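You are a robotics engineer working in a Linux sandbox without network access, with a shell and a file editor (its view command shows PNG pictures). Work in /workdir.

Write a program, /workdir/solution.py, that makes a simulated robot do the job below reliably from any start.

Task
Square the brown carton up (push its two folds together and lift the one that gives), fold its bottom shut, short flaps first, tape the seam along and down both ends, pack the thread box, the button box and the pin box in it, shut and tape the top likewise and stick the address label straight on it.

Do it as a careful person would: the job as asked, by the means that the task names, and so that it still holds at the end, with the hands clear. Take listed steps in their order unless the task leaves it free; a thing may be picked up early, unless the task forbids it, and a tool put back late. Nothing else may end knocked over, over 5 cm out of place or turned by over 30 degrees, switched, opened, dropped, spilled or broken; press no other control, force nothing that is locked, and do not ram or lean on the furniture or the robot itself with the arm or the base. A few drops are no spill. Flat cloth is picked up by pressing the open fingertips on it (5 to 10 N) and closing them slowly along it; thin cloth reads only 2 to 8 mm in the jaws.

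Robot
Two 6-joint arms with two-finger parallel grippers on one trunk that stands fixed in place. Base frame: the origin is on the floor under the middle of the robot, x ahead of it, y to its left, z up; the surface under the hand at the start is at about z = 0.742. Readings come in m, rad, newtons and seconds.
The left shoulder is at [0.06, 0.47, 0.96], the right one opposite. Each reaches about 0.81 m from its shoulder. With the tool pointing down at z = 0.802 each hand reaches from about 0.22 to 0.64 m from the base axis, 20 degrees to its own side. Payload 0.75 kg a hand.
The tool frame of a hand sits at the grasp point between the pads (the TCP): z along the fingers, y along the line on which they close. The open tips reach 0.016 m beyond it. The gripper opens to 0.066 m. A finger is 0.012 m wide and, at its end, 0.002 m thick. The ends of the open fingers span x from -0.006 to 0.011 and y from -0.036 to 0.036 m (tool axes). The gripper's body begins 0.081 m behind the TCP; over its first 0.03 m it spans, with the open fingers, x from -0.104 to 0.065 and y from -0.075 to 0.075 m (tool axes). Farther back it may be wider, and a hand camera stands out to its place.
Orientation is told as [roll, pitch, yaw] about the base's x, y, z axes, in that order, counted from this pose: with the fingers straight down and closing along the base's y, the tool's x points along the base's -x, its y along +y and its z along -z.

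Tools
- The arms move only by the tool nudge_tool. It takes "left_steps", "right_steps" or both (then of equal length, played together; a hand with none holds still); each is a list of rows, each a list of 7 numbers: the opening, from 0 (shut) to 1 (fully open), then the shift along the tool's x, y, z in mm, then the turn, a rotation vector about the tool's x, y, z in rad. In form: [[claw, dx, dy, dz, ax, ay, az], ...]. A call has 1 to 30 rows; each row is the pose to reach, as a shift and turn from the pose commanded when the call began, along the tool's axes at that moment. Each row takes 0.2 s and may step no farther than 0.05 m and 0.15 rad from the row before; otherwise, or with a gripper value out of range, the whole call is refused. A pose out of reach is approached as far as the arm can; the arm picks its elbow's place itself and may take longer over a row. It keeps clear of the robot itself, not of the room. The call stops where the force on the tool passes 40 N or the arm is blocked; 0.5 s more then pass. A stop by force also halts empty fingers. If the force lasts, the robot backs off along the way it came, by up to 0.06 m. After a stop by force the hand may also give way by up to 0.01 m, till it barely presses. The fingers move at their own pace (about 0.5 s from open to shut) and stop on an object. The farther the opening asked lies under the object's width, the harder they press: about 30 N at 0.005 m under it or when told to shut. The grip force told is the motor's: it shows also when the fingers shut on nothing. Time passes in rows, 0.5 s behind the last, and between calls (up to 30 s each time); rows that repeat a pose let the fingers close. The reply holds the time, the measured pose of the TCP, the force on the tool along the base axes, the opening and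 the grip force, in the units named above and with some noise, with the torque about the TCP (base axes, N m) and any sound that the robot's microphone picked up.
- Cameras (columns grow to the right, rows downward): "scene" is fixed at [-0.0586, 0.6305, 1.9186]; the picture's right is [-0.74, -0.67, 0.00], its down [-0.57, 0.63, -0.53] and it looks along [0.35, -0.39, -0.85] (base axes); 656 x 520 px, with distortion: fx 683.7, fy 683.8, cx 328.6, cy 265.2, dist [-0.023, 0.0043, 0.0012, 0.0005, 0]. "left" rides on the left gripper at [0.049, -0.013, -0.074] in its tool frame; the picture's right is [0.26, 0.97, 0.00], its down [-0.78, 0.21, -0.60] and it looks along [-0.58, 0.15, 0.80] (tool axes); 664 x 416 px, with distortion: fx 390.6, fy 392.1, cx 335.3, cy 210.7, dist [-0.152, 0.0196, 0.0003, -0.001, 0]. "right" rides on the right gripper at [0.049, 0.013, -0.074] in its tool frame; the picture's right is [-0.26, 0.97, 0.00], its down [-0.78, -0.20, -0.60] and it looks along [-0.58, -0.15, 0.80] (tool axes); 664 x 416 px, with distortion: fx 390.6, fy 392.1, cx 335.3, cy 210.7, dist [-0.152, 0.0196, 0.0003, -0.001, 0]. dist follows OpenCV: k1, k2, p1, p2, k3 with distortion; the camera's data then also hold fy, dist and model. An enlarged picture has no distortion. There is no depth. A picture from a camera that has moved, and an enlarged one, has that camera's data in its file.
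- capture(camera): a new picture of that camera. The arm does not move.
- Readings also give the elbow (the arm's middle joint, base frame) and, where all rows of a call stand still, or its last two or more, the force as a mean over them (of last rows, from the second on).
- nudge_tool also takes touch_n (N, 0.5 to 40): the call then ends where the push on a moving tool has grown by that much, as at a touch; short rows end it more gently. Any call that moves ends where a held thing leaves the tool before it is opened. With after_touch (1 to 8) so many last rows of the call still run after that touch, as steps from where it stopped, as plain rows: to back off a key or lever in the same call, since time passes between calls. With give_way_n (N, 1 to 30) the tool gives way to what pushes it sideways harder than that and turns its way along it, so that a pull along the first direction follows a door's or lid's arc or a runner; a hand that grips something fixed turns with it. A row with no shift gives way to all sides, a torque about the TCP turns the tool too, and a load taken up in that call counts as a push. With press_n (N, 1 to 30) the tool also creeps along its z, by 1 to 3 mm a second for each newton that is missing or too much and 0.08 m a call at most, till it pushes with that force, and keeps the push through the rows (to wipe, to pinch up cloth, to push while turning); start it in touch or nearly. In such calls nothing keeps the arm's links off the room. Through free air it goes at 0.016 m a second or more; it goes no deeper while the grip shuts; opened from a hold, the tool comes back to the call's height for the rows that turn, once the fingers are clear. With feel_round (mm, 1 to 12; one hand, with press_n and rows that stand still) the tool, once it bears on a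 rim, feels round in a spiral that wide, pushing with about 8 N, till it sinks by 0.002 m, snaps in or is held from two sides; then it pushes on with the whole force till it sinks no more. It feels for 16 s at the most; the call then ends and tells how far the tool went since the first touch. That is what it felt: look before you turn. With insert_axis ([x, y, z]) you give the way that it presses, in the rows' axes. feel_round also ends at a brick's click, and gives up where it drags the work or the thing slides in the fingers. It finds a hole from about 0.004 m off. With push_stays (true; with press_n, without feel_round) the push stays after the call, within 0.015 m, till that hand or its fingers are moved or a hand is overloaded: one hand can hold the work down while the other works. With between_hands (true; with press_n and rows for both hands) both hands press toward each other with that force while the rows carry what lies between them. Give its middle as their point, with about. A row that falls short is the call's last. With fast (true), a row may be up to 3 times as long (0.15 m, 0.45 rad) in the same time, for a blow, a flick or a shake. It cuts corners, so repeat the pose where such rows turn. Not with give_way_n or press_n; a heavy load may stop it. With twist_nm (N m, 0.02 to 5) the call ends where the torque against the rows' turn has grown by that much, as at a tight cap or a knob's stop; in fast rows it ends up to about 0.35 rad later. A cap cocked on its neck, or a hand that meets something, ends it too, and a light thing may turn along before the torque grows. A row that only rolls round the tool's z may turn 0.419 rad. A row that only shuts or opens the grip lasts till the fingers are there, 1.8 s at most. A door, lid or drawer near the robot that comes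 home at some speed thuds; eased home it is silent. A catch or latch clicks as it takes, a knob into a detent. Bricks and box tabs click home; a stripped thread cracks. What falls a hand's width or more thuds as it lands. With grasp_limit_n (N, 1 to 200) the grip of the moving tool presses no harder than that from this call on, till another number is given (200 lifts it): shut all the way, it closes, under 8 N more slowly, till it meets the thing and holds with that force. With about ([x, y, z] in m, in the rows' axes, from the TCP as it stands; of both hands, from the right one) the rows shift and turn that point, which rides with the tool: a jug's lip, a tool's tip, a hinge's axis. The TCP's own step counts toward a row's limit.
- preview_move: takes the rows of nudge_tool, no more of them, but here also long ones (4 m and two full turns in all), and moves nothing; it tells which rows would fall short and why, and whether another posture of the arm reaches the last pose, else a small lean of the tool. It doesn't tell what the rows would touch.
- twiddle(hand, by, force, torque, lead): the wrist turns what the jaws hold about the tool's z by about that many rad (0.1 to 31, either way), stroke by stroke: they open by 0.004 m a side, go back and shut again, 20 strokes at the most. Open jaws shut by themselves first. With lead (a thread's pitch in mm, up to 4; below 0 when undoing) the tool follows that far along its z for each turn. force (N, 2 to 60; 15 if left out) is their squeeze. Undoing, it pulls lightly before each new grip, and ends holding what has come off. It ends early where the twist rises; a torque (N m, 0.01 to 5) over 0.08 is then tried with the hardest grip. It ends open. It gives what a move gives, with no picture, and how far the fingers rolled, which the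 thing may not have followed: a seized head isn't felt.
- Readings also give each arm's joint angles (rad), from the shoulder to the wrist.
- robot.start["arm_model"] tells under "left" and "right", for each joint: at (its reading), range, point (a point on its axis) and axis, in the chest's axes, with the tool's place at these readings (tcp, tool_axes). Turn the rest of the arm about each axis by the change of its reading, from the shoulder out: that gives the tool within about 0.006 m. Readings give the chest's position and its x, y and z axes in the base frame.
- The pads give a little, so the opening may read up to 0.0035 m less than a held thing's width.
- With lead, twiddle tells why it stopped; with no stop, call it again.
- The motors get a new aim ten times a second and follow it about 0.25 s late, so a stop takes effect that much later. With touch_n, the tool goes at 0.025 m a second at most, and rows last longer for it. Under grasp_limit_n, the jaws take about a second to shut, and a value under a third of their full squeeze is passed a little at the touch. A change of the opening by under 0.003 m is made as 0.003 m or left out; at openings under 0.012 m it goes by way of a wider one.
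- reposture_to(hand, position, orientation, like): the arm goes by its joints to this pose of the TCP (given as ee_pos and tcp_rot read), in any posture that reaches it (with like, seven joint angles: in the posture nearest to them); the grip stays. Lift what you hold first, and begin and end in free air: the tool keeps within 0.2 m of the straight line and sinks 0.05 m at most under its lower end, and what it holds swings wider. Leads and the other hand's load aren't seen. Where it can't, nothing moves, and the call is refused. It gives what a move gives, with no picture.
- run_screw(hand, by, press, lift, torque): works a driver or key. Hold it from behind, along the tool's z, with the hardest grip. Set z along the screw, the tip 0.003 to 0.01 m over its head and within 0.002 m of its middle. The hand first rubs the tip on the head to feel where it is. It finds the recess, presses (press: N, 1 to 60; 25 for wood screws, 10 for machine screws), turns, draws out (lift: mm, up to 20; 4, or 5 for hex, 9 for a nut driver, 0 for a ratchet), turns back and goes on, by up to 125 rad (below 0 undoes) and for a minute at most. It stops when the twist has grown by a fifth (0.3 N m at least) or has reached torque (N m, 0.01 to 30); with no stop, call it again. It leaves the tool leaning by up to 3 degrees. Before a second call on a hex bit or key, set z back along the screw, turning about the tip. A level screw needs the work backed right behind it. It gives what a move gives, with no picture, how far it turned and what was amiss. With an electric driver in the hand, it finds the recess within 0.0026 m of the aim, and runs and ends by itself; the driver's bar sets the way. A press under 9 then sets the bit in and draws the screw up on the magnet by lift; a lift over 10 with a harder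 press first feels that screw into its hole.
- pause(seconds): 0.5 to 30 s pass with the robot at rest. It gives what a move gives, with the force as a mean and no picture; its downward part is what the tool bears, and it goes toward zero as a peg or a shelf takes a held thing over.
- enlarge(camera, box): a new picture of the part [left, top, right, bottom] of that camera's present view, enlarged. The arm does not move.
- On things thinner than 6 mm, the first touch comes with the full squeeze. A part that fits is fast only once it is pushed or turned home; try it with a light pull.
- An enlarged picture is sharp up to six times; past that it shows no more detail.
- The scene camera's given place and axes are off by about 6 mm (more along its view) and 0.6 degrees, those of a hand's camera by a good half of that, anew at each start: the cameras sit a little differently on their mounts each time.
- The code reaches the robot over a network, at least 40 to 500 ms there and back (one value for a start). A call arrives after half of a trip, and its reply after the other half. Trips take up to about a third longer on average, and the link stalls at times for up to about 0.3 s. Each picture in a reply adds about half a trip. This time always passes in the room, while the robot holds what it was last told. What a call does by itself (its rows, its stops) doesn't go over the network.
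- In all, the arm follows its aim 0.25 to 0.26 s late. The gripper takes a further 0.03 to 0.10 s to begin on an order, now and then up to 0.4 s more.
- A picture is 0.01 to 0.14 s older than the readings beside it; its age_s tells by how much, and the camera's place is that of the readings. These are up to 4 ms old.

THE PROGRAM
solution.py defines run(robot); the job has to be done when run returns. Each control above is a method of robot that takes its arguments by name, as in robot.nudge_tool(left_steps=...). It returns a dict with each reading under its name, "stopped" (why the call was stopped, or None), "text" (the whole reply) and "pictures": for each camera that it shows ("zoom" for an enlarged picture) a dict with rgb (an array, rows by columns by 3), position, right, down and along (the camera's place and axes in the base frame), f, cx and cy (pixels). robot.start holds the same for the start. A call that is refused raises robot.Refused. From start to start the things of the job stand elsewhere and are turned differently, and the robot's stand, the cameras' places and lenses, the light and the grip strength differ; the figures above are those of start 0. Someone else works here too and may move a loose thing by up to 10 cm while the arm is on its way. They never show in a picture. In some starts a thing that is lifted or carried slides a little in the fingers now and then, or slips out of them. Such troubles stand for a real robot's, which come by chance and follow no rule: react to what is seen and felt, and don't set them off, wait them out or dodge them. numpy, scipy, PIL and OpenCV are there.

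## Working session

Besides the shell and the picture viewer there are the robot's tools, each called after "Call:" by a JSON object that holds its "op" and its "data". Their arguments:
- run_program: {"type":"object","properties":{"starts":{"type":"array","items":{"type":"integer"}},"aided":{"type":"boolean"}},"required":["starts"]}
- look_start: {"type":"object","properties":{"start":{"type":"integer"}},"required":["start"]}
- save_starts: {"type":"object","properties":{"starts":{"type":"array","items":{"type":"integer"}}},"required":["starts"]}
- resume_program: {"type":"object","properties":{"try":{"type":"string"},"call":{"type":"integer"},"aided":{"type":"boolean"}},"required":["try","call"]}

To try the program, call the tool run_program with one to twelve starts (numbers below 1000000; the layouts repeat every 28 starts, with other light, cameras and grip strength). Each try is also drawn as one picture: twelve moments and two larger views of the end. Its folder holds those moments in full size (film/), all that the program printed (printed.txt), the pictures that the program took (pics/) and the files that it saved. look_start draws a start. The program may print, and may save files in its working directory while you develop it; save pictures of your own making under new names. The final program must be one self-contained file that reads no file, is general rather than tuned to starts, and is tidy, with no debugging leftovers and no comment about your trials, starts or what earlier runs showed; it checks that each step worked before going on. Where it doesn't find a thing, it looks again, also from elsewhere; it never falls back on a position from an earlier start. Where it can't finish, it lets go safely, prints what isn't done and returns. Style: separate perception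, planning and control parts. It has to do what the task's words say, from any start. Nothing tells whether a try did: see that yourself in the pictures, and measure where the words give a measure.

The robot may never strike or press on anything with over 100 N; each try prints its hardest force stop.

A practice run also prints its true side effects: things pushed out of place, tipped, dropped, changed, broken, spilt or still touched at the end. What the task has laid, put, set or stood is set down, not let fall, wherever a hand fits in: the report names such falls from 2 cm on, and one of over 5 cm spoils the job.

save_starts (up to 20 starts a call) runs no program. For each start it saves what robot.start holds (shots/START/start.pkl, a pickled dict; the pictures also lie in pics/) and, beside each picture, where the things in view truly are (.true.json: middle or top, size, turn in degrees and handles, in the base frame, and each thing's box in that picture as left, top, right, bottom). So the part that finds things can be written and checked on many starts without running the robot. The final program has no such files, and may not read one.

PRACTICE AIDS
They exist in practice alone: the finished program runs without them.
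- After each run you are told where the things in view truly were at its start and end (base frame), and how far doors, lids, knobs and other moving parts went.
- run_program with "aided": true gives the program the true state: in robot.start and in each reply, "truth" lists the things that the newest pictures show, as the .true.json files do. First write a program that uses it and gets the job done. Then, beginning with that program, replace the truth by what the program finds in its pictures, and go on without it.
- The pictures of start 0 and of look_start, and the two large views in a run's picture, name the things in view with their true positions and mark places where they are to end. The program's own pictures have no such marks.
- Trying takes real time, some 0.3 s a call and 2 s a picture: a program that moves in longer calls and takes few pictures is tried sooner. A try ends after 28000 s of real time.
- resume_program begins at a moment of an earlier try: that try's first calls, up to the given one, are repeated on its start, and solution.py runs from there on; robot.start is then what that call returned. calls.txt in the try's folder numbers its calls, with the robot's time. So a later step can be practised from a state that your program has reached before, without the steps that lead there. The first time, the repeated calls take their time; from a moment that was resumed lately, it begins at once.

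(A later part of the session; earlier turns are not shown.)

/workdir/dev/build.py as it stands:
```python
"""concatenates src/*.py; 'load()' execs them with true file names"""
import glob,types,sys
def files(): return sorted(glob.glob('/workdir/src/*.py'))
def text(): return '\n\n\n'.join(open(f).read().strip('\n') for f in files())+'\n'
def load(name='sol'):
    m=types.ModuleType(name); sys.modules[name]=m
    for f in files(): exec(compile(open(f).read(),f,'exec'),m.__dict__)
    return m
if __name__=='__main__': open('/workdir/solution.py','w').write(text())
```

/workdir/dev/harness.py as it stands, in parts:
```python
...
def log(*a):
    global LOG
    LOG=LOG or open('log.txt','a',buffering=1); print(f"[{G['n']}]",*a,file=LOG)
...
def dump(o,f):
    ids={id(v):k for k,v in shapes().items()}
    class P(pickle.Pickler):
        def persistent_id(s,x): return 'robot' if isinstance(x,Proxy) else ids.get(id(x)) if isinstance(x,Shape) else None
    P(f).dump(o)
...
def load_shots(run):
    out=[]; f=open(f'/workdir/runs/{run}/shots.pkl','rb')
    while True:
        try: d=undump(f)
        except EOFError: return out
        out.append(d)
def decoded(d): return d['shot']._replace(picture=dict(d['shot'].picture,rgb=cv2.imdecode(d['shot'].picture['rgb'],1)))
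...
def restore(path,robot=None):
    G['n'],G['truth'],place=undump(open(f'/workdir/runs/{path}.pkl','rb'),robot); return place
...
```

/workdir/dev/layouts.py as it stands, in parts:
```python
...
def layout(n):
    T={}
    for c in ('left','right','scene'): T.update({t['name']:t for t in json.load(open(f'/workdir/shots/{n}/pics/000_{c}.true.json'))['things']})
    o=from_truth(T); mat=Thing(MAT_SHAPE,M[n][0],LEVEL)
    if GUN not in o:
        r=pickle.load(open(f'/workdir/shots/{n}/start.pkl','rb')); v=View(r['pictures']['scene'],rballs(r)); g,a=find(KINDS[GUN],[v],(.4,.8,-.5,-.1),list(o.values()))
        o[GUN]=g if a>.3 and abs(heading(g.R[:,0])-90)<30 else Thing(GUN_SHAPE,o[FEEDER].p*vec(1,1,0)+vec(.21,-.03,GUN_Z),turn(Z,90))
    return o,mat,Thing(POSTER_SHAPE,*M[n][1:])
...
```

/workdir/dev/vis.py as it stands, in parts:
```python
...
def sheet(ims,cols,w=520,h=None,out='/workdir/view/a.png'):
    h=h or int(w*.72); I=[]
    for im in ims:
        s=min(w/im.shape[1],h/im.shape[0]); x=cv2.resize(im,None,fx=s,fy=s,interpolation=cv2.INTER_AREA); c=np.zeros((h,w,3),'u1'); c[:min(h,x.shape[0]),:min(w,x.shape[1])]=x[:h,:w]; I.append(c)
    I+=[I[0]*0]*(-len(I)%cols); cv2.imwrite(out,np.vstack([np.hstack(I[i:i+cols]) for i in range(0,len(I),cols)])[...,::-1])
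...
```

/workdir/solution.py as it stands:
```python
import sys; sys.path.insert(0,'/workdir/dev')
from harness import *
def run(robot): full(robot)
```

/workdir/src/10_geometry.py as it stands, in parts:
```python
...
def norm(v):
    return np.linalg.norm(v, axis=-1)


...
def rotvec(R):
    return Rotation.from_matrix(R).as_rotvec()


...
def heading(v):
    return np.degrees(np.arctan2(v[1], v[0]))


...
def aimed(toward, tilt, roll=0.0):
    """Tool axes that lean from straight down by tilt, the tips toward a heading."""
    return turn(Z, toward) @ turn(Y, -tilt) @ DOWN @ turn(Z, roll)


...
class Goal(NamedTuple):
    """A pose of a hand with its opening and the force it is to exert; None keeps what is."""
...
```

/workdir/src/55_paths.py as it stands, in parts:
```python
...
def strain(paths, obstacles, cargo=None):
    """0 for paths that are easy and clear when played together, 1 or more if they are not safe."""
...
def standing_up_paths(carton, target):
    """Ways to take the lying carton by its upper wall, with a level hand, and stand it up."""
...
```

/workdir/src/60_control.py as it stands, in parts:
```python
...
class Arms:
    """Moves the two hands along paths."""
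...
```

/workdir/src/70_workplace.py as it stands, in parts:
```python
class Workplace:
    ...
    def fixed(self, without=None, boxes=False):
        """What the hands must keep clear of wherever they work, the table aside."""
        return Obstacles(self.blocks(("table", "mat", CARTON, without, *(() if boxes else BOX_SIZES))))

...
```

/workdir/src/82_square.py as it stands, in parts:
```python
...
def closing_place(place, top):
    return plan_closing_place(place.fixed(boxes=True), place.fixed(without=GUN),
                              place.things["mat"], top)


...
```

```bash
cd /workdir; sed -n 1,431p src/30_vision.py | tail -c +16001; cat dev/layouts.py dev/S dev/vis.py dev/fake2.py
```

```text
on the edges in the views.

    spread tells for each entry of a change how far the thing may be off, where 0 holds it; or
    it lists whole changes by which the thing may be off.
    """
    steps = np.diag(spread)[np.flatnonzero(spread)] if np.ndim(spread) == 1 else np.array(spread)
    x = np.zeros(len(steps))
    for reach in reaches:
        now = thing.changed(x @ steps)
        outlines = [Outline(now, view, others) for view in views]
        found, weights = zip(*(outline.matches(reach) for outline in outlines))

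        def misses(body):
            return np.concatenate([
                dot(o.view.project(body.edge_points(o.index)) - pixels, o.normals) / o.scale
                for o, pixels in zip(outlines, found)]) / (reach / 3)

        start = misses(now)
        slopes = np.array([misses(thing.changed((x + 0.01 * e) @ steps)) - start
                           for e in np.eye(len(x))]).T / 0.01
        x = x + robust_step(start, slopes, 0.5 * np.concatenate(weights), x)
    return thing.changed(x @ steps)


def sweep(thing, views, entry, amounts, width, others=()):
    """The best of the thing changed in one entry by each of the amounts."""
    change = np.eye(6 + len(thing.joints))[entry]
    return max((thing.changed(amount * change) for amount in amounts),
               key=lambda trial: score(trial, views, width, others))


def fill(image, corners, value):
    cv2.fillConvexPoly(image, cv2.convexHull(np.round(corners).astype(np.int32)), value)


def covered(view, pixels, colour, things):
    """Whether things that are known account for this colour at the pixels."""
    mask = np.zeros(view.light.shape, np.uint8)
    for thing in things:
        for index in np.flatnonzero(thing.shape.colours == colour):
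            corners = thing.corners(index)
            if view.depth(corners).min() > 0.02:
                fill(mask, view.project(np.linspace(corners, np.roll(corners, 1, 0), 8)
                                        .reshape(-1, 3)), 1)
    return view.read(cv2.dilate(mask, np.ones((5, 5), np.uint8)), pixels) > 0


def sightings(thing, views, region, turns, others=(), count=5, cell=0.004):
    """Where in a region of the table the thing may lie, turned by any of turns, best first.

    Each of its colours is mapped as from above and matched with bands along its borders.
    """
    margin, (x0, x1, y0, y1) = 0.24, region
    xs, ys = np.arange(x0 - margin, x1 + margin, cell), np.arange(y0 - margin, y1 + margin, cell)
    half = int(margin / cell)
    tops = [block.centre[2] + np.abs(block.axes[2]) @ block.half for block in thing.blocks()]
    maps = {}
    for colour in set(thing.shape.colours) - {""}:
        height = np.mean(np.array(tops)[thing.shape.colours == colour])
        grid = np.stack(np.meshgrid(xs, ys, [height], indexing="ij"), -1)[:, :, 0]
        total, seen = 0.0, 0.5
        for view in views:
            pixels = view.project(grid)
            clear = view.clear(pixels) & ~covered(view, pixels, colour, others)
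            total = total + clear * (view.read(view.colour(colour), pixels) - 0.3)
            seen = seen + clear
        maps[colour] = (total / seen).astype(np.float32)
    found = []
    for angle in turns:
        trial = thing.at(R=turn(Z, angle) @ thing.R)
        plan = np.full((2 * half + 1,) * 2, 255, np.uint8)
        for index in np.argsort(tops):
            if thing.shape.colours[index] in maps:
                corners = (trial.corners(index) - trial.p)[:, 1::-1] / cell + half
                fill(plan, corners, list(maps).index(thing.shape.colours[index]))
        votes = 0.0
        for number, colour_map in enumerate(maps.values()):
            mask, band = (plan == number).astype(np.uint8), np.ones((9, 9), np.uint8)
            pattern = 2.0 * mask - cv2.erode(mask, band) - cv2.dilate(mask, band)
            votes = votes + cv2.matchTemplate(colour_map, pattern.astype(np.float32), cv2.TM_CCORR)
        for _ in range(2):
            i, j = np.unravel_index(votes.argmax(), votes.shape)
            found.append((votes[i, j], angle, trial.at(p=vec(xs[i + half], ys[j + half],
                                                             thing.p[2]))))
            votes[max(i - 10, 0):i + 11, max(j - 10, 0):j + 11] = -np.inf
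    best = []
    for _, angle, trial in sorted(found, key=lambda entry: -entry[0]):
        if all(norm(trial.p - other.p) > 0.025 or abs(wrap(angle - other_angle)) > 25
               for other_angle, other in best):
            best.append((angle, trial))
    return [trial for _, trial in best[:count]]


def silhouette_matches(thing, middle, view, colour, turns, reach, count=3):
    """The thing, turned about middle and slid by up to reach, where its silhouette fits best."""
    colours = (view.colour(colour) - 0.4) * (1 - view.hidden)
    slopes = np.array([view.project(middle + 0.01 * axis) - view.project(middle) for axis in (X, Y)]).T / 0.01
    span = int(reach * norm(slopes).max())
    padded = cv2.copyMakeBorder(colours, *[span] * 4, cv2.BORDER_CONSTANT, value=0)
    found = []
    for angle in turns:
        trial = thing.carried((middle, LEVEL), (middle, turn(Z, angle)))
        mask = np.zeros(colours.shape, np.uint8)
        for index in range(len(trial.axes)):
            fill(mask, view.project(trial.corners(index)), 1)
        band = np.ones((2 * int(0.012 * norm(slopes).max()) + 1,) * 2, np.uint8)
        pattern = 2.0 * mask - cv2.erode(mask, band) - cv2.dilate(mask, band)
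        votes = cv2.matchTemplate(padded, pattern.astype(np.float32), cv2.TM_CCORR)
        row, column = np.unravel_index(votes.argmax(), votes.shape)
        shift = np.linalg.solve(slopes, vec(column, row) - span)
        found.append((votes[row, column], trial.at(trial.p + np.r_[shift, 0])))
    return [trial for _, trial in sorted(found, key=lambda entry: -entry[0])[:count]]
import sys; sys.path.insert(0,'/workdir/dev')
from vis import *
M=pickle.load(open('/workdir/dev/mats.pkl','rb'))
def from_truth(T):
    o={}
    if 'brown carton' in T: t=T['brown carton']; o[CARTON]=lying_carton(*t['centre'][:2],t['yaw'])
    for k in BOX_SIZES:
        if k in T: o[k]=Thing(BOX_SHAPES[k],vec(*T[k]['centre']),turn(Z,T[k]['yaw']))
    if 'address label' in T: t=T['address label']; o[FEEDER]=Thing(FEEDER_SHAPE,vec(*t['centre'][:2],LABEL_Z),turn(Z,t['yaw']+90))
    if 'blue tape gun' in T: t=T['blue tape gun']; R=turn(Z,t['yaw']); o[GUN]=Thing(GUN_SHAPE,vec(*t['centre'])+R@vec(.037,.0075,0),R)
    return o
def layout(n):
    T={}
    for c in ('left','right','scene'): T.update({t['name']:t for t in json.load(open(f'/workdir/shots/{n}/pics/000_{c}.true.json'))['things']})
    o=from_truth(T); mat=Thing(MAT_SHAPE,M[n][0],LEVEL)
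    if GUN not in o:
        r=pickle.load(open(f'/workdir/shots/{n}/start.pkl','rb')); v=View(r['pictures']['scene'],rballs(r)); g,a=find(KINDS[GUN],[v],(.4,.8,-.5,-.1),list(o.values()))
        o[GUN]=g if a>.3 and abs(heading(g.R[:,0])-90)<30 else Thing(GUN_SHAPE,o[FEEDER].p*vec(1,1,0)+vec(.21,-.03,GUN_Z),turn(Z,90))
    return o,mat,Thing(POSTER_SHAPE,*M[n][1:])
def fixed_blocks(o,poster): return [STAND,poster_block(poster)]+o[GUN].blocks()+o[FEEDER].blocks()
#!/bin/bash
# S RUN [grep -v extra]: compact summary of all starts of a run
for d in runs/$1_start*; do echo "== $(basename $d) $(grep CKPT $d/log.txt | tail -1)"; grep 'Trying\|TROUBLE\|!!\|thud\|Error\|REFUSED\|NOT\|DIVERGED\|MOVED\|WRONG\|label on' $d/log.txt | sed 's/np.float64//g; s/; the commanded pose is now the measured one//' | cut -c1-170 | tail -${2:-8}; done
import sys; sys.path.insert(0,'/workdir/dev')
import build,pickle,json,time,glob,os; build.load()
from sol import *
np.set_printoptions(precision=4,suppress=True,linewidth=200)
def draw(view,things,others=(),hid=True):
    im=view.rgb.clip(0,255).astype('u1').copy()
    if hid: im[view.hidden>.5]=im[view.hidden>.5]//2+np.array([0,0,40],'u1')
    for t in things:
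        o=Outline(t,view,[x for x in others if x is not t])
        for p,f in zip(o.pixels,o.free): cv2.circle(im,(int(p[0]*16),int(p[1]*16)),22,(255,0,255) if f else (0,255,255),-1,cv2.LINE_AA,4)
    return im
def sheet(ims,cols,w=520,h=None,out='/workdir/view/a.png'):
    h=h or int(w*.72); I=[]
    for im in ims:
        s=min(w/im.shape[1],h/im.shape[0]); x=cv2.resize(im,None,fx=s,fy=s,interpolation=cv2.INTER_AREA); c=np.zeros((h,w,3),'u1'); c[:min(h,x.shape[0]),:min(w,x.shape[1])]=x[:h,:w]; I.append(c)
    I+=[I[0]*0]*(-len(I)%cols); cv2.imwrite(out,np.vstack([np.hstack(I[i:i+cols]) for i in range(0,len(I),cols)])[...,::-1])
def rq(r,h): return np.delete(r[h+'_joint angles'],2)*(vec(-1,1,1,-1,1,-1) if h=='left' else 1)
def rballs(r):
    b=[Chain(h,rq(r,h)).silhouette(r[h+'_grip_width']/JAW) for h in SIDES]; return np.vstack([x[0] for x in b]),np.concatenate([x[1] for x in b])
"""dry run with kinematics only: python3 dev/fake2.py START"""
import sys,os,pickle,json,runpy,shutil
shutil.rmtree('/tmp/fake',True); os.makedirs('/tmp/fake'); os.chdir('/tmp/fake'); sys.path.insert(0,'/workdir/dev')
from harness import *
import harness
class Robot:
    class Refused(Exception): pass
    def __init__(s,n):
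        s.start=pickle.load(open(f'/workdir/shots/{n}/start.pkl','rb')); s.start['truth']=json.load(open(f'/workdir/shots/{n}/pics/000_scene.true.json'))['things']; s.r=dict(s.start); s.cmd={}; s.q={}
        for h in SIDES: H=Hand(h); H.take_reading(s.start); s.cmd[h]=H.read; s.q[h]=H.read_q
    def _set(s,h,g=None):
        q=nearest_form(posture(h,*s.cmd[h]),s.q[h])
        if np.isnan(q).any(): return
        s.q[h]=q; q=q+Chain(h,q).weight_torques(0,ZERO)/JOINT_STIFFNESS; c=Chain(h,q)
        s.r[h+'_ee_pos']=c.p; s.r[h+'_tcp_rot']=Rotation.from_matrix(c.R@DOWN).as_euler('xyz'); s.r[h+'_joint angles']=np.insert(q*(vec(-1,1,1,-1,1,-1) if h=='left' else 1),2,0)
        if g is not None: s.r[h+'_grip_width']=.066*g
    def _out(s): return dict(s.r,text='',stopped=None,pictures={})
    def nudge_tool(s,left_steps=None,right_steps=None,**k):
        for h,rows in (('left',left_steps),('right',right_steps)):
            if rows:
                assert len(rows)<=30; p,R=s.cmd[h]
                for w in rows:
                    n=(p+R@vec(*w[1:4])/1000,R@rot(w[4:])); assert norm(n[0]-s.cmd[h][0])<.05 and norm(rotvec(n[1].T@s.cmd[h][1]))<.15 and 0<=w[0]<=1; s.cmd[h]=n; s._set(h,w[0])
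        return s._out()
    def reposture_to(s,hand,position,orientation,**k): s.cmd[hand]=(vec(*position),Rotation.from_euler('xyz',orientation).as_matrix()@DOWN); s._set(hand); return s._out()
    def pause(s,**k): return s._out()
    def capture(s,camera): return dict(s._out(),pictures=s.start['pictures'])
    def enlarge(s,camera,box): return dict(s._out(),pictures={'zoom':s.start['pictures'][camera]})
if __name__=='__main__':
    _f=Calibration.fit
    def fit(s,shots): _f(s,shots); s.errors*=0; return shots
    Calibration.fit=fit
    runpy.run_path('/workdir/solution.py')['run'](Robot(int(sys.argv[1]) if len(sys.argv)>1 else 15)); print(open('log.txt').read())
```

```bash
cd /workdir; for s in 1 16 21; do echo == $s; grep -v '^\[[0-9]*\] recognise' runs/076_start$s/log.txt | cut -c1-260 | tail -14; done; python3 - <<'E'
import sys; sys.path.insert(0,'dev')
from layouts import *
for n in range(28):
    o,mat,po=layout(n)
    f=lambda t:f"({t.p[0]:.2f},{t.p[1]:.2f},{heading(t.R[:,0]):4.0f})"
    print(n,'mat',mat.p[:2].round(2),'post',f(po),'C',f(o[CARTON]),'G',f(o[GUN]),'F',f(o[FEEDER]),' '.join(f(o[b]) if b in o else '-' for b in BOX_SIZES))
E
```

```text
== 1
[170] Trying again, as the left hand finds no free way to [0.296 0.257 0.887].
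[181] track [0.438 0.235 0.815] -90 [89.  4. -0. -4.  0.] 0.8
[181]    true (array([0.439, 0.233, 0.816]), -91.0) lw=89 rw=89 ([0.439, 0.234, 0.744], -91.0, 0)
[182] Trying again, as the left hand finds no free way to [0.296 0.257 0.887].
[193] track [0.438 0.234 0.815] -90 [89.  4.  0. -3. -0.] 0.8
[193]    true (array([0.439, 0.233, 0.816]), -91.0) lw=89 rw=89 ([0.439, 0.234, 0.744], -91.0, 0)
[194] Trying again, as the left hand finds no free way to [0.296 0.257 0.887].
[205] track [0.438 0.234 0.815] -90 [89.  4.  0. -4. -0.] 0.81
[205]    true (array([0.439, 0.233, 0.816]), -91.0) lw=89 rw=89 ([0.439, 0.234, 0.744], -91.0, 0)
[206] Trying again, as the left hand finds no free way to [0.296 0.257 0.887].
[217] track [0.438 0.235 0.815] -90 [89.  4.  0. -4. -0.] 0.81
[217]    true (array([0.439, 0.233, 0.816]), -91.0) lw=89 rw=89 ([0.439, 0.234, 0.744], -91.0, 0)
[217] TROUBLE 3 the left hand finds no free way to [0.296 0.257 0.887] ['<lambda>:87', 'stand_carton:51', 'persist:26']
[217] CKPT trouble t=560 real=486 cpu=58
== 16
[233] Trying again, as the left hand finds no free way to [0.305 0.2   0.887].
[244] track [0.44  0.179 0.815] -80 [92.  4.  1. -5. -1.] 0.89
[244]    true (array([0.44 , 0.176, 0.816]), -81.0) lw=92 rw=92 ([0.44, 0.174, 0.744], -81.0, 0)
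[245] Trying again, as the left hand finds no free way to [0.305 0.2   0.887].
[256] track [0.44  0.179 0.815] -80 [92.  4.  1. -5. -1.] 0.89
[256]    true (array([0.44 , 0.176, 0.816]), -81.0) lw=92 rw=92 ([0.44, 0.174, 0.744], -81.0, 0)
[257] Trying again, as the left hand finds no free way to [0.305 0.2   0.887].
[268] track [0.44  0.179 0.815] -80 [92.  4.  1. -5. -1.] 0.9
[268]    true (array([0.44 , 0.176, 0.816]), -81.0) lw=92 rw=92 ([0.44, 0.174, 0.744], -81.0, 0)
[269] Trying again, as the left hand finds no free way to [0.305 0.2   0.887].
[280] track [0.44  0.179 0.815] -80 [92.  4.  1. -5. -2.] 0.89
[280]    true (array([0.44 , 0.176, 0.816]), -81.0) lw=92 rw=92 ([0.44, 0.174, 0.744], -81.0, 0)
[280] TROUBLE 3 the left hand finds no free way to [0.305 0.2   0.887] ['<lambda>:87', 'stand_carton:51', 'persist:26']
[280] CKPT trouble t=617 real=545 cpu=62
== 21
[285] !! left hand out of reach, approached as far as the arm can: row 10 (row 10: the arm would meet the robot's body; short by 0.013 m and 0.122 rad)
[285] Trying again, as a hand could not follow its path.
[297] track [0.465 0.209 0.815] -101 [90.  2. -1. -2.  1.] 0.89
[297]    true (array([0.47 , 0.206, 0.816]), -101.0) lw=90 rw=90 ([0.47, 0.206, 0.744], -101.0, 0)
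[300] !! left hand out of reach, approached as far as the arm can: row 10 (row 10: the arm would meet the robot's body; short by 0.014 m and 0.14 rad)
[300] Trying again, as a hand could not follow its path.
[312] track [0.465 0.209 0.815] -101 [90.  2. -1. -2.  1.] 0.88
[312]    true (array([0.47 , 0.206, 0.816]), -101.0) lw=90 rw=90 ([0.47, 0.206, 0.744], -101.0, 0)
[315] !! left hand out of reach, approached as far as the arm can: row 10 (row 10: the arm would meet the robot's body; short by 0.015 m and 0.14 rad)
[315] Trying again, as a hand could not follow its path.
[327] track [0.465 0.209 0.815] -101 [90.  2. -1. -2.  1.] 0.87
[327]    true (array([0.47 , 0.206, 0.816]), -101.0) lw=90 rw=90 ([0.47, 0.206, 0.744], -101.0, 0)
[327] TROUBLE 3 a hand could not follow its path ['<lambda>:87', 'stand_carton:51', 'persist:26']
[327] CKPT trouble t=700 real=577 cpu=41
0 mat [0.43 0.03] post (0.74,0.05,   0) C (0.41,0.12, -90) G (0.54,-0.27,  93) F (0.34,-0.24,   0) (0.34,0.29,  83) (0.54,0.36,-105) (0.33,0.46,  19)
1 mat [0.4  0.08] post (0.72,0.18,   4) C (0.38,0.12,-104) G (0.55,-0.23,  83) F (0.34,-0.20, -13) (0.33,0.54, 128) (0.42,0.38,-155) (0.55,0.36,-104)
2 mat [ 0.43 -0.01] post (0.71,0.06,  -5) C (0.42,0.04, -80) G (0.59,-0.33,  73) F (0.32,-0.28, -20) (0.34,0.32, -84) (0.55,0.29, 119) (0.45,0.33,-145)
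3 mat [0.41 0.05] post (0.67,0.06,  -2) C (0.39,0.11, -76) G (0.53,-0.32,  97) F (0.32,-0.25,   1) (0.34,0.30, 171) (0.58,0.30,-103) (0.36,0.40,  62)
4 mat [ 0.48 -0.01] post (0.75,0.05,  11) C (0.47,0.04, -82) G (0.59,-0.36,  90) F (0.39,-0.33,   4) (0.49,0.40,  72) (0.47,0.24,  97) (0.61,0.31, 127)
5 mat [0.41 0.05] post (0.61,0.13,  -5) C (0.47,0.10, -90) G (0.56,-0.31,  90) F (0.35,-0.28,  20) (0.36,0.42,-123) (0.52,0.37,-177) (0.36,0.30, 126)
6 mat [0.41 0.1 ] post (0.71,0.12,  -1) C (0.41,0.17, -90) G (0.54,-0.22,  94) F (0.34,-0.19,   0) (0.37,0.40, 104) (0.54,0.32, -49) (0.31,0.53,-128)
7 mat [0.52 0.06] post (0.77,0.22, -13) C (0.47,0.11, -94) G (0.69,-0.30, 103) F (0.46,-0.25,  21) (0.41,0.34,  65) (0.62,0.41, 104) (0.52,0.32, -51)
8 mat [0.52 0.05] post (0.78,0.15, -13) C (0.50,0.09, -96) G (0.73,-0.29,  86) F (0.41,-0.27,   7) (0.40,0.34,  79) (0.62,0.38, 168) (0.56,0.30,-179)
9 mat [0.41 0.05] post (0.71,0.08,   0) C (0.41,0.12, -90) G (0.54,-0.27,  94) F (0.34,-0.24,   0) (0.35,0.34,-160) (0.54,0.32, 105) (0.45,0.44,-121)
10 mat [0.37 0.11] post (0.67,0.14,   4) C (0.37,0.14, -18) G (0.52,-0.26,  90) F (0.31,-0.23,   2) (0.39,0.38,   1) (0.54,0.38,-103) (0.30,0.49, -93)
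11 mat [0.4  0.06] post (0.71,-0.01,   6) C (0.42,0.10,-102) G (0.53,-0.28,  90) F (0.32,-0.25, -24) (0.33,0.37,-145) (0.55,0.34,-131) (0.44,0.34,-115)
12 mat [0.37 0.01] post (0.65,0.04,  13) C (0.30,0.06, -84) G (0.52,-0.36,  90) F (0.31,-0.33,   3) (0.39,0.27,-172) (0.34,0.38, 145) (0.51,0.28,  97)
13 mat [0.42 0.11] post (0.70,0.10,   5) C (0.40,0.15,   2) G (0.55,-0.22,  90) F (0.34,-0.19, -27) (0.38,0.37, -45) (0.61,0.35,-111) (0.41,0.52, 100)
14 mat [0.42 0.15] post (0.70,0.22,  -0) C (0.43,0.20,-111) G (0.64,-0.18,  82) F (0.31,-0.17,   1) (0.33,0.44,   5) (0.52,0.50,  72) (0.42,0.56,-161)
15 mat [ 0.45 -0.01] post (0.75,0.06,  -9) C (0.46,0.07, -90) G (0.55,-0.38, 110) F (0.35,-0.33,  -8) (0.41,0.30, -29) (0.64,0.26, -46) (0.38,0.45,-121)
16 mat [0.41 0.1 ] post (0.59,0.23,   4) C (0.43,0.17, -93) G (0.58,-0.26,  92) F (0.35,-0.19,  -6) (0.30,0.38,  69) (0.30,0.49, -89) (0.43,0.39,-114)
17 mat [0.42 0.16] post (0.69,0.28,  -2) C (0.42,0.21, -97) G (0.60,-0.20, 107) F (0.32,-0.18, -16) (0.35,0.42,   0) (0.46,0.40, -73) (0.42,0.55, 112)
18 mat [0.41 0.05] post (0.72,0.02,   3) C (0.42,0.08, -54) G (0.52,-0.31,  90) F (0.31,-0.28,  12) (0.51,0.44,  28) (0.38,0.29,-117) (0.38,0.43,  41)
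19 mat [0.43 0.07] post (0.69,-0.02,  -2) C (0.39,0.09, -95) G (0.59,-0.27,  87) F (0.32,-0.23, -19) (0.51,0.37, -41) (0.34,0.32,-120) (0.31,0.44, 114)
20 mat [0.41 0.06] post (0.67,0.18,  -3) C (0.43,0.07,-111) G (0.54,-0.27,  90) F (0.33,-0.24, -29) (0.41,0.32,  95) (0.53,0.34, -68) (0.46,0.45,  63)
21 mat [0.52 0.04] post (0.74,0.09, -11) C (0.46,0.11, -89) G (0.62,-0.30,  90) F (0.41,-0.27,  15) (0.60,0.34,   9) (0.49,0.41,-100) (0.42,0.32,-156)
22 mat [0.42 0.05] post (0.71,0.04,  -2) C (0.39,0.09, -84) G (0.54,-0.27,  95) F (0.33,-0.28, -14) (0.33,0.35, -16) (0.61,0.26,-163) (0.46,0.35, -94)
23 mat [0.39 0.03] post (0.67,0.04,   7) C (0.41,0.07, -90) G (0.54,-0.32,  93) F (0.34,-0.29,   0) (0.34,0.25,  -3) (0.47,0.34, 122) (0.37,0.34,-129)
24 mat [0.52 0.06] post (0.82,-0.00,  -2) C (0.47,0.08, -95) G (0.66,-0.30,  94) F (0.41,-0.25,   4) (0.46,0.34, -37) (0.51,0.44, -15) (0.68,0.29, 172)
25 mat [ 0.47 -0.  ] post (0.78,-0.02,   4) C (0.46,0.03, -95) G (0.58,-0.35,  90) F (0.37,-0.32,  16) (0.39,0.35,  -7) (0.60,0.26,-153) (0.47,0.25,-164)
26 mat [ 0.41 -0.  ] post (0.71,0.07,   4) C (0.44,0.05, -75) G (0.54,-0.34,  76) F (0.32,-0.31, -12) (0.35,0.29,   9) (0.55,0.34,  33) (0.47,0.24,-168)
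27 mat [0.42 0.05] post (0.69,0.17,  11) C (0.38,0.12,   8) G (0.57,-0.26, 103) F (0.36,-0.25,   9) (0.44,0.40,-102) (0.54,0.40,-161) (0.29,0.45, -80)
```

View /workdir/start0/pics/000_scene.png

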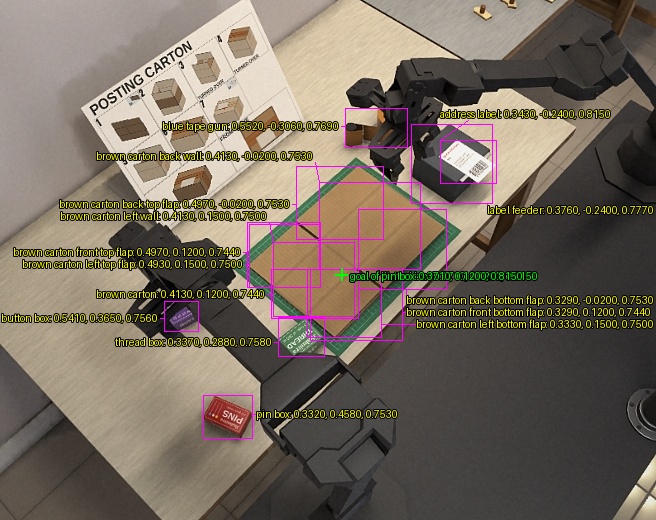

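```bash
cd /workdir; ls runs/076_start21 runs/076_start21/film; cat dev/shots.py dev/mz.py; grep -n "" runs/076_start15/log.txt | sed -n '/CKPT 2/,/CKPT 3/p' | cut -c1-200; python3 - <<'E'
import json
import pickle
r=pickle.load(open('/workdir/shots/0/start.pkl','rb')); print(r.keys()); print(r['arm_model'].keys()); print(r['text'][:1500])
E
```

```text
runs/076_start21:
0.pkl
1.pkl
2.pkl
calls.txt
film
film.png
log.txt
moves.pkl
pics
printed.txt
shots.pkl
solution.py
trouble.pkl

runs/076_start21/film:
00_0s.png
01_19s.png
02_52s.png
03_93s.png
04_130s.png
05_162s.png
06_205s.png
07_269s.png
08_335s.png
09_446s.png
10_560s.png
11_701s.png
import sys; sys.path.insert(0,'/workdir/dev')
from harness import *
from vis import sheet
run=sys.argv[1]; ns=[int(a) for a in sys.argv[3:]]
S=[d for d in load_shots(run) if d['n'] in ns]
sheet([decoded(d).picture['rgb'] for d in S],int(sys.argv[2]),w=500)
print([(d['n'],d['shot'].camera) for d in S])
"""mz.py RUN n0 n1: aim and true tcp per call"""
import sys; sys.path.insert(0,'/workdir/dev')
from harness import *
f=open(f'/workdir/runs/{sys.argv[1]}/moves.pkl','rb')
while True:
    try: d=pickle.load(f)
    except EOFError: break
    if int(sys.argv[2])<=d['n']<=int(sys.argv[3]):
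        a=Chain(d['side'],d['aim']).p; r=Chain(d['side'],d['read']+d['off']).p
        print(d['n'],d['side'][0],'aim',(a*1000).round(1),'err',((r-a)*1000).round(1),'push',d['push'].round(),'rub',d['rub'].round(1),'bias',(d['bias']*1000).round())
17:[124] CKPT 2 t=269 real=249 cpu=12
18:[131] track [0.517 0.093 0.815] -90 [92.  3.  0. -1.  0.] 0.95
19:[131]    true (array([0.513, 0.09 , 0.816]), -90.0) lw=92 rw=92 ([0.513, 0.088, 0.744], -90.0, 0)
20:[147] track [0.554 0.025 0.861] -53 [ 90.   9.   4.   0. -14.] 0.29
21:[147]    true (array([ 0.516, -0.004,  0.816]), -52.0) Kbf=-42 fbf=1 ltf=1 lw=87 rw=87 ([0.513, -0.001, 0.744], -52.0, 0)
22:[152] track [0.553 0.025 0.861] -53 [88. -5. -1.  2.  3.] 0.27
23:[152]    true (array([ 0.516, -0.004,  0.816]), -52.0) Kbf=-42 fbf=1 ltf=1 lw=87 rw=87 ([0.513, -0.001, 0.744], -52.0, 0)
24:[157] track [0.553 0.026 0.861] -53 [87. -5.  1. -1. -6.] 0.21
25:[157]    true (array([ 0.516, -0.004,  0.816]), -52.0) Kbf=-42 ltf=1 lw=87 rw=87 ([0.513, -0.001, 0.744], -52.0, 0)
26:[157] Trying again, as the carton does not look as it should.
27:[168] track [0.554 0.025 0.861] -53 [ 89.  35. 104.  66.  90.] 0.37
28:[168]    true (array([ 0.516, -0.004,  0.816]), -52.0) Kbf=-42 fbf=1 ltf=1 lw=87 rw=87 ([0.513, -0.001, 0.744], -52.0, 0)
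29:[168] CKPT 3 t=352 real=330 cpu=20
dict_keys(['stopped', 'text', 'time_s', 'left_ee_pos', 'left_tcp_rot', 'left_contact_force', 'left_wrist_torque', 'left_grip_width', 'left_finger_force', 'left_joint angles', 'left_elbow', 'right_ee_pos', 'right_tcp_rot', 'right_contact_force', 'right_wrist_torque', 'right_grip_width', 'right_finger_force', 'right_joint angles', 'right_elbow', 'chest position', 'chest axes', 'pictures', 'arm_model'])
dict_keys(['left', 'right'])
time_s: 0.0
left_ee_pos: [0.3849, 0.4265, 1.0258]
left_tcp_rot: [0.002, 0.014, 0.0]
left_contact_force: [-0.9, 0.3, 0.7]
left_wrist_torque: [-0.05, 0.03, 0.02]
left_grip_width: 0.0661
left_finger_force: 0.2
left_joint angles: [0.133, -0.087, 0.0, 1.787, 0.0, 1.456, 0.133]
left_elbow: [0.093, 0.466, 1.2642]
right_ee_pos: [0.3518, -0.0169, 0.9913]
right_tcp_rot: [-0.016, 0.01, 0.005]
right_contact_force: [0.7, -0.2, 0.1]
right_wrist_torque: [-0.02, 0.05, -0.01]
right_grip_width: 0.0661
right_finger_force: 0.0
right_joint angles: [0.998, 0.744, 0.0, 0.66, 0.0, 1.759, 0.991]
right_elbow: [0.194, -0.2622, 1.141]
chest position: [-0.0, -0.0, 0.96]
chest axes: [[1.0, 0.0004, 0.0], [-0.0004, 1.0, 0.0], [0.0, 0.0, 1.0]]
```

```bash
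cd /workdir; python3 dev/mz.py 076_start15 125 146; python3 - <<'E'
import sys; sys.path.insert(0,'/workdir/dev')
from harness import *
from vis import sheet
import glob
p=restore('076_start15/2'); c=p.things[CARTON]; t=closing_place(p,False)
for i,path in enumerate(standing_up_paths(c,t)): print(i,round(strain({LEFT:path},p.fixed()),2),end='; ')
ims=[cv2.imread(f)[...,::-1] for f in sorted(glob.glob('/workdir/runs/076_start21/film/*'))[7:8]]
S=[d for d in load_shots('076_start15') if 127<=d['n']<=131]
sheet(ims+[decoded(d).picture['rgb'] for d in S],2,w=640)
E
```

```text
125 r aim [ 300. -470. 1000.] err [ 1.8 -2.3  0.5] push [0. 0. 0.] rub [-1. -1.  1. -1. -1. -1.] bias [ 1.  4. -3. -0. -2.  2.]
126 l aim [473.2 334.3 993.8] err [ 0.9  0.7 -0.9] push [0. 0. 0.] rub [-1.  1.  1.  1. -1. -1.] bias [ 2.  4.  1. -0.  2.  3.]
127 l aim [ 400.1  115.8 1007.9] err [-0.5 -1.1  0.4] push [0. 0. 0.] rub [-1.  1.  1.  1. -1. -1.] bias [ 2.  4.  1. -0.  2.  3.]
128 l aim [374.8 158.4 887. ] err [ 1.8  3.5 -1. ] push [0. 0. 0.] rub [ 1.  1. -1. -1.  1.  1.] bias [ 2.  4.  1. -0.  2.  3.]
132 l aim [374.8 158.4 887. ] err [ 0.3 -0.9  0.3] push [0. 0. 0.] rub [-1. -1. -1.  1. -1. -1.] bias [-1.  3. -2.  1.  1.  0.]
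133 l aim [470.4 103.9 887. ] err [-0.8  0.1  0.4] push [0. 0. 0.] rub [ 1.  1. -1.  1. -1.  1.] bias [-1.  3. -2.  1.  1.  0.]
134 l aim [470.4 103.9 887. ] err [-0.4 -0.7  0.2] push [0. 0. 0.] rub [ 1.  1. -1.  1. -1.  1.] bias [-1.  3. -2.  1.  1.  0.]
135 l aim [466.6 -17.6 933.1] err [-3.5 -7.5  6.1] push [0. 0. 0.] rub [ 1.  1. -1. -1.  1. -1.] bias [-1.  3. -2.  1.  1.  0.]
136 l aim [466.6 -17.6 933.1] err [ 0.7 -2.   7.2] push [0. 0. 0.] rub [ 1. -1.  1. -1. -1. -1.] bias [ 12.   0.  10.  -3.  -4. -30.]
137 l aim [466.6 -17.6 933.1] err [ 0.6 -0.2 -4.2] push [0. 0. 0.] rub [ 1.  1.  1.  1. -1.  1.] bias [ 12.   3.  20.  -1.  -4. -28.]
138 l aim [466.6 -17.6 933.1] err [ 1.4  4.2 -1.9] push [0. 0. 0.] rub [ 1. -1.  1. -1.  1.  1.] bias [ 12.  -0.  20.  -2.  -1. -24.]
139 l aim [466.6 -17.6 911.1] err [ 0.6  4.4 -0.4] push [0. 0. 0.] rub [ 1.  1.  1.  1. -1. -1.] bias [ 12.  -0.  20.  -2.  -1. -24.]
140 l aim [466.6 -17.6 911.1] err [-0.2  3.1 -0.8] push [0. 0. 0.] rub [ 1.  1.  1.  1. -1. -1.] bias [ 12.  -0.  20.  -2.  -1. -24.]
141 l aim [ 466.6  -17.6 1021.1] err [ 4.3  7.7 -6.5] push [0. 0. 0.] rub [-1. -1.  1.  1. -1. -1.] bias [ 12.  -0.  20.  -2.  -1. -24.]
142 l aim [ 413.1   -5.4 1044.6] err [ 2.7  6.8 -6.2] push [0. 0. 0.] rub [-1. -1.  1.  1.  1.  1.] bias [ 12.  -0.  20.  -2.  -1. -24.]
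143 l aim [ 363.3   16.3 1067.3] err [ 3.9  6.9 -7.5] push [0. 0. 0.] rub [-1. -1.  1.  1.  1.  1.] bias [ 12.  -0.  20.  -2.  -1. -24.]
145 r aim [ 372.2 -180.  1085.1] err [ 2.8 -0.2  2.1] push [0. 0. 0.] rub [ 1.  1. -1.  1. -1.  1.] bias [ 1.  4. -3. -0. -2.  2.]
0 20.0; 1 20.0; 2 0.16; 3 0.16; 4 20.0; 5 20.0; 6 0.03; 7 0.03; 8 0.24; 9 0.24; 10 0.44; 11 0.44; 
```

View /workdir/view/a.png

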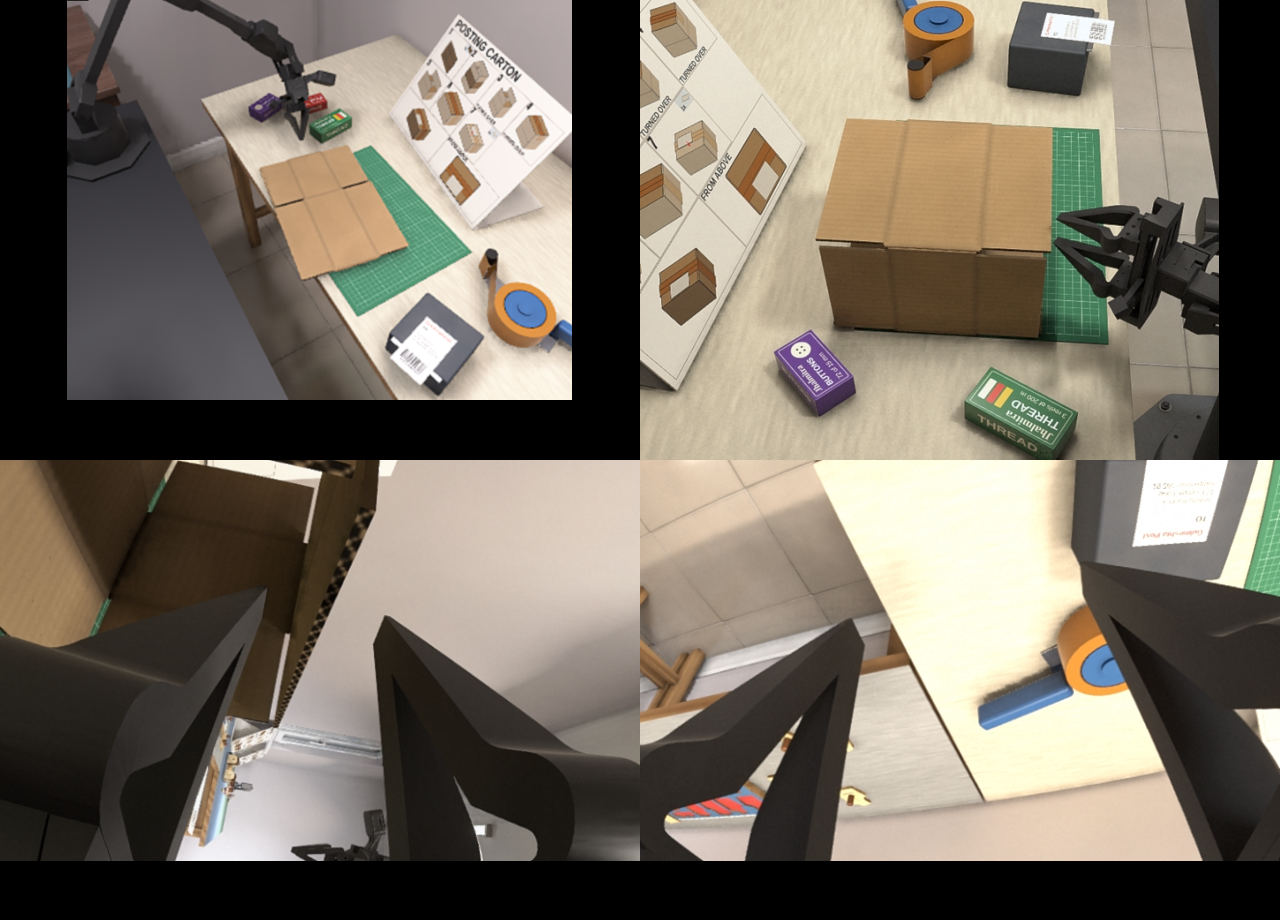

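```bash
cd /workdir; cat > dev/jumps.py <<'E'
"""jumps.py RUN: things whose true place changed between sightings"""
import sys,glob; sys.path.insert(0,'/workdir/dev')
from harness import *
for d in sorted(glob.glob(f'/workdir/runs/{sys.argv[1]}_start*')):
    run=os.path.basename(d)
    if not os.path.exists(d+'/shots.pkl'): continue
    last={}; out=[]
    for s in load_shots(run):
        for k,t in s['truth'].items():
            if 'centre' not in t or ('carton ' in k) or 'goal' in k: continue
            c=vec(*t['centre'])
            if k in last and norm(c-last[k][1])>.008: out.append(f"{k.split()[-2] if 'box' in k else k.split()[-1]}[{last[k][0]}-{s['n']}]{norm(c-last[k][1])*1000:.0f}")
            last[k]=(s['n'],c)
    ck=[l.split()[0]+l.split()[2] for l in open(d+'/log.txt') if 'CKPT' in l]
    print(run,' '.join(ck),'\n    ',' '.join(out))
E
python3 dev/jumps.py '07[456]' | cut -c1-700
```

```text
074_start0 [50]0 [65]1 [204]2 [226]3 [258]4 [320]5 [343]6 [419]7 [437]8 [469]9 [530]10 [568]11 
     thread[72-82]73 carton[90-97]104 carton[212-223]335 gun[261-271]377 gun[279-309]381 carton[325-340]182 thread[347-357]387 thread[359-367]224 button[374-384]408 button[386-395]230 pin[402-409]482 pin[411-419]231 carton[424-434]40 thread[424-434]87 button[424-434]136 pin[424-434]68 gun[472-483]312 gun[489-519]313 label[533-544]255 carton[548-565]43 thread[548-565]42 button[548-565]42 pin[548-565]42 label[548-565]75
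074_start15 [54]0 [68]1 [347]trouble 
     carton[75-81]85 button[168-180]143 carton[266-300]37
075_start15 [318]exp 
     carton[75-81]85 carton[104-106]10 carton[186-188]34 carton[188-190]10
076_start1 [50]0 [64]1 [144]2 [217]trouble 
     button[67-76]71 pin[80-92]145 carton[100-107]127
076_start13 [54]0 [68]1 [307]2 [332]3 [364]4 [424]5 [447]6 [549]7 [567]8 [659]9 [721]10 [751]trouble 
     thread[71-83]61 button[93-105]31 carton[114-122]63 carton[130-139]35 carton[315-329]349 gun[367-375]373 gun[383-415]375 carton[429-444]182 thread[456-467]408 thread[469-478]215 button[484-494]78 button[498-509]501 button[515-524]225 pin[528-538]527 pin[540-549]225 carton[554-564]42 thread[554-564]69 button[554-564]124 pin[554-564]41 carton[572-585]9 thread[572-585]10 pin[572-585]9 carton[594-607]29 thread[594-607]27 button[594-607]22 pin[594-607]28 carton[616-624]43 thread[616-624]37 button[616-624]38 pin[616-624]41 carton[648-656]10 button[648-656]9 pin[648-656]8 gun[662-673]360 gun[681-712]359 label[724-735]248
076_start15 [54]0 [68]1 [124]2 [168]3 [204]4 [342]trouble 
     carton[75-81]60 carton[88-121]11 carton[131-144]89
076_start16 [56]0 [70]1 [208]2 [280]trouble 
     pin[70-72]56 pin[72-73]19 pin[73-75]23 pin[80-91]96 carton[99-105]9
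076_start21 [50]0 [67]1 [234]2 [327]trouble 
     button[73-83]88 pin[87-99]225 carton[107-113]84 carton[120-162]14
076_start24 [47]0 [61]1 [114]2 [138]3 [232]trouble 
     carton[68-75]96 carton[82-111]10 carton[121-135]266
076_start7 [47]0 [61]1 [350]trouble 
     thread[64-74]173 pin[78-89]227 carton[98-104]93
076_start8 [49]0 [66]1 [131]2 [156]3 [188]4 [307]trouble 
     pin[70-81]146 carton[89-95]62 carton[102-128]11 carton[139-153]278
```

```bash
cd /workdir; python3 - <<'E'
import sys; sys.path.insert(0,'/workdir/dev')
from harness import *
for s in load_shots('076_start16'):
    if 60<=s['n']<=92 and 'pin box' in s['truth']: print(s['n'],s['shot'].camera,s['truth']['pin box']['centre'],s['truth']['pin box']['yaw'],s['hands'][LEFT][0].round(3))
E
sed -n 68,80p runs/076_start16/calls.txt | cut -c1-100; sed -n 8,16p runs/076_start16/log.txt | cut -c1-160; cat runs/076_start16/printed.txt | tail -5 | cut -c1-300
```

```text
60 scene [0.434, 0.391, 0.753] -114.0 [0.268 0.591 1.001]
61 scene [0.434, 0.391, 0.753] -114.0 [0.268 0.591 1.001]
62 scene [0.434, 0.391, 0.753] -114.0 [0.268 0.591 1.001]
64 left [0.434, 0.391, 0.753] -114.0 [0.287 0.447 0.994]
66 left [0.434, 0.391, 0.753] -114.0 [0.479 0.438 1.02 ]
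68 right [0.434, 0.391, 0.753] -114.0 [0.48  0.438 1.021]
70 right [0.434, 0.391, 0.753] -114.0 [0.48  0.438 1.021]
72 left [0.405, 0.439, 0.753] -118.0 [0.431 0.392 0.828]
73 scene [0.395, 0.455, 0.753] -119.0 [0.431 0.392 0.828]
75 left [0.383, 0.475, 0.753] -119.0 [0.4   0.451 0.826]
76 scene [0.383, 0.475, 0.753] -119.0 [0.4   0.451 0.826]
79 left [0.383, 0.475, 0.753] -119.0 [0.379 0.479 0.826]
80 scene [0.383, 0.475, 0.753] -119.0 [0.379 0.479 0.826]
91 left [0.475, 0.449, 0.753] -51.0 [0.473 0.451 0.836]
92 scene [0.475, 0.449, 0.753] -51.0 [0.473 0.451 0.836]
68 167.3 s capture
69 169.5 s nudge_tool
70 169.7 s capture
71 177.7 s nudge_tool
72 177.9 s capture
73 178.2 s enlarge
74 179.9 s nudge_tool
75 180.1 s capture
76 180.3 s enlarge
77 184.1 s nudge_tool
78 187.4 s nudge_tool
79 187.6 s capture
80 187.8 s enlarge
[70] CKPT 1 t=170 real=137 cpu=6
[70] lay out [0.434 0.174 0.745] -92.33420143981708 [0.44  0.18  0.745] -80.0 [np.float64(2.897159510078066), np.float64(0.5076311131970438)]
[73] recognise pin box [0.397 0.451 0.753] 62 [0.09, 0.69]
[76] recognise pin box [0.379 0.478 0.753] 61 [0.12, 0.95]
[80] recognise pin box [0.38  0.477 0.753] 61 [0.92]
[92] recognise pin box [0.471 0.453 0.755] 129 [0.91]
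[92] lay out [0.434 0.174 0.745] -92.33420143981708 [0.44  0.18  0.745] -80.0 [np.float64(2.897159510078066), np.float64(0.5076311131970438)]
[99] recognise carton [0.434 0.177 0.745] -92 [0.87]
[107] recognise carton [0.439 0.183 0.745] -82 [0.95]
```

```bash
cd /workdir; cat > solution.py <<'E'
import sys; sys.path.insert(0,'/workdir/dev')
from harness import *
import re
def run(robot):
    arms=Arms(robot); out=[]
    def probe(side,goals,tag):
        p,R=arms[side].read
        rows=[np.r_[g.grip,1000*R.T@(g.p-p),rotvec(R.T@g.R)].tolist() for g in goals]
        try: t=robot.preview_move(**{side+'_steps':rows})['text']
        except robot.Refused as e: t='REF '+str(e)
        out.append((side,goals,tag,t))
    for side,sg in ((LEFT,1),(RIGHT,-1)):
        for x in (.31,.35,.39):
            for y in (-.05,.05,.15,.22,.29):
                for h in (0,-15):
                    for roll in (90,-90):
                        if side==RIGHT and (x!=.35 or roll<0): continue
                        R=aimed(sg*h,90,roll)
                        probe(side,[Goal(vec(x,sg*y,z),R,.5) for z in np.arange(.975,.83,-.005)],(x,y,h,roll))
    pickle.dump(out,open('probe.pkl','wb'))
E
echo ok
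```

```text
ok
```

Call:
{"op": "run_program", "data": {"starts": [21], "aided": true}}

```text
start 21: the program ran to its end; ended at 19 s after 70 calls; force stops 0; side effects: none; picture: runs/077_start21/film.png
truly, at the start (base frame, m): brown carton middle [0.461, 0.106, 0.744], turned -89.0 degrees; thread box middle [0.598, 0.343, 0.757], turned 9.0 degrees; brown carton inside top [0.419, 0.105, 0.815], turned -89.0 degrees; button box middle [0.494, 0.413, 0.756], turned -100.0 degrees; pin box middle [0.425, 0.315, 0.753], turned -156.0 degrees; address label middle [0.408, -0.269, 0.815], turned -75.0 degrees; brown carton back bottom flap middle [0.38, -0.036, 0.753], turned to 0.0 degrees (shut 90.0, open 0.0); brown carton right bottom flap middle [0.385, -0.066, 0.746], turned to -0.0 degrees (shut 90.0, open 0.0); brown carton left bottom flap middle [0.381, 0.134, 0.75], turned to 0.0 degrees (shut 90.0, open 0.0); brown carton front bottom flap middle [0.377, 0.104, 0.744], turned to 0.0 degrees (shut 90.0, open 0.0); brown carton left wall middle [0.46, 0.136, 0.75], turned to 2.0 degrees (shut 90.0, open 0.0); brown carton back wall middle [0.464, -0.034, 0.753], turned to 178.0 degrees (shut 90.0, open 0.0); brown carton right wall middle [0.465, -0.065, 0.746], turned to 2.0 degrees (shut 90.0, open 0.0); brown carton left top flap middle [0.54, 0.137, 0.75], turned to 0.0 degrees (shut 90.0, open 0.0); brown carton front top flap middle [0.545, 0.107, 0.744], turned to 0.0 degrees (shut 90.0, open 0.0); brown carton back top flap middle [0.548, -0.032, 0.753], turned to 0.0 degrees (shut 90.0, open 0.0)
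truly, at the end (base frame, m): brown carton middle [0.461, 0.106, 0.744], turned -89.0 degrees; thread box middle [0.598, 0.343, 0.757], turned 9.0 degrees; brown carton inside top [0.419, 0.105, 0.815], turned -89.0 degrees; button box middle [0.494, 0.413, 0.756], turned -100.0 degrees; pin box middle [0.425, 0.315, 0.753], turned -156.0 degrees; address label middle [0.408, -0.269, 0.815], turned -75.0 degrees; brown carton back bottom flap middle [0.38, -0.036, 0.753], turned to 0.0 degrees (shut 90.0, open 0.0); brown carton right bottom flap middle [0.385, -0.066, 0.746], turned to -0.0 degrees (shut 90.0, open 0.0); brown carton left bottom flap middle [0.381, 0.134, 0.75], turned to 0.0 degrees (shut 90.0, open 0.0); brown carton front bottom flap middle [0.377, 0.104, 0.744], turned to 0.0 degrees (shut 90.0, open 0.0); brown carton left wall middle [0.46, 0.136, 0.75], turned to 2.0 degrees (shut 90.0, open 0.0); brown carton back wall middle [0.464, -0.034, 0.753], turned to 178.0 degrees (shut 90.0, open 0.0); brown carton right wall middle [0.465, -0.065, 0.746], turned to 2.0 degrees (shut 90.0, open 0.0); brown carton left top flap middle [0.54, 0.137, 0.75], turned to 0.0 degrees (shut 90.0, open 0.0); brown carton front top flap middle [0.545, 0.107, 0.744], turned to 0.0 degrees (shut 90.0, open 0.0); brown carton back top flap middle [0.548, -0.032, 0.753], turned to 0.0 degrees (shut 90.0, open 0.0)
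truly, parts that move: brown carton back bottom flap turns from 90 (shut) to 0 (open) degrees: 0 at the start, 0 to 0 on the way, 0 at the end; brown carton right bottom flap turns from 90 (shut) to 0 (open) degrees: -0 at the start, -0 to -0 on the way, -0 at the end; brown carton left bottom flap turns from 90 (shut) to 0 (open) degrees: 0 at the start, 0 to 0 on the way, 0 at the end; brown carton front bottom flap turns from 90 (shut) to 0 (open) degrees: 0 at the start, 0 to 0 on the way, 0 at the end; brown carton left wall turns from 90 (shut) to 0 (open) degrees: 2 at the start, 2 to 2 on the way, 2 at the end; brown carton back wall turns from 90 (shut) to 0 (open) degrees: 178 at the start, 178 to 178 on the way, 178 at the end; brown carton right wall turns from 90 (shut) to 0 (open) degrees: 2 at the start, 2 to 2 on the way, 2 at the end; brown carton left top flap turns from 90 (shut) to 0 (open) degrees: 0 at the start, 0 to 0 on the way, 0 at the end
```

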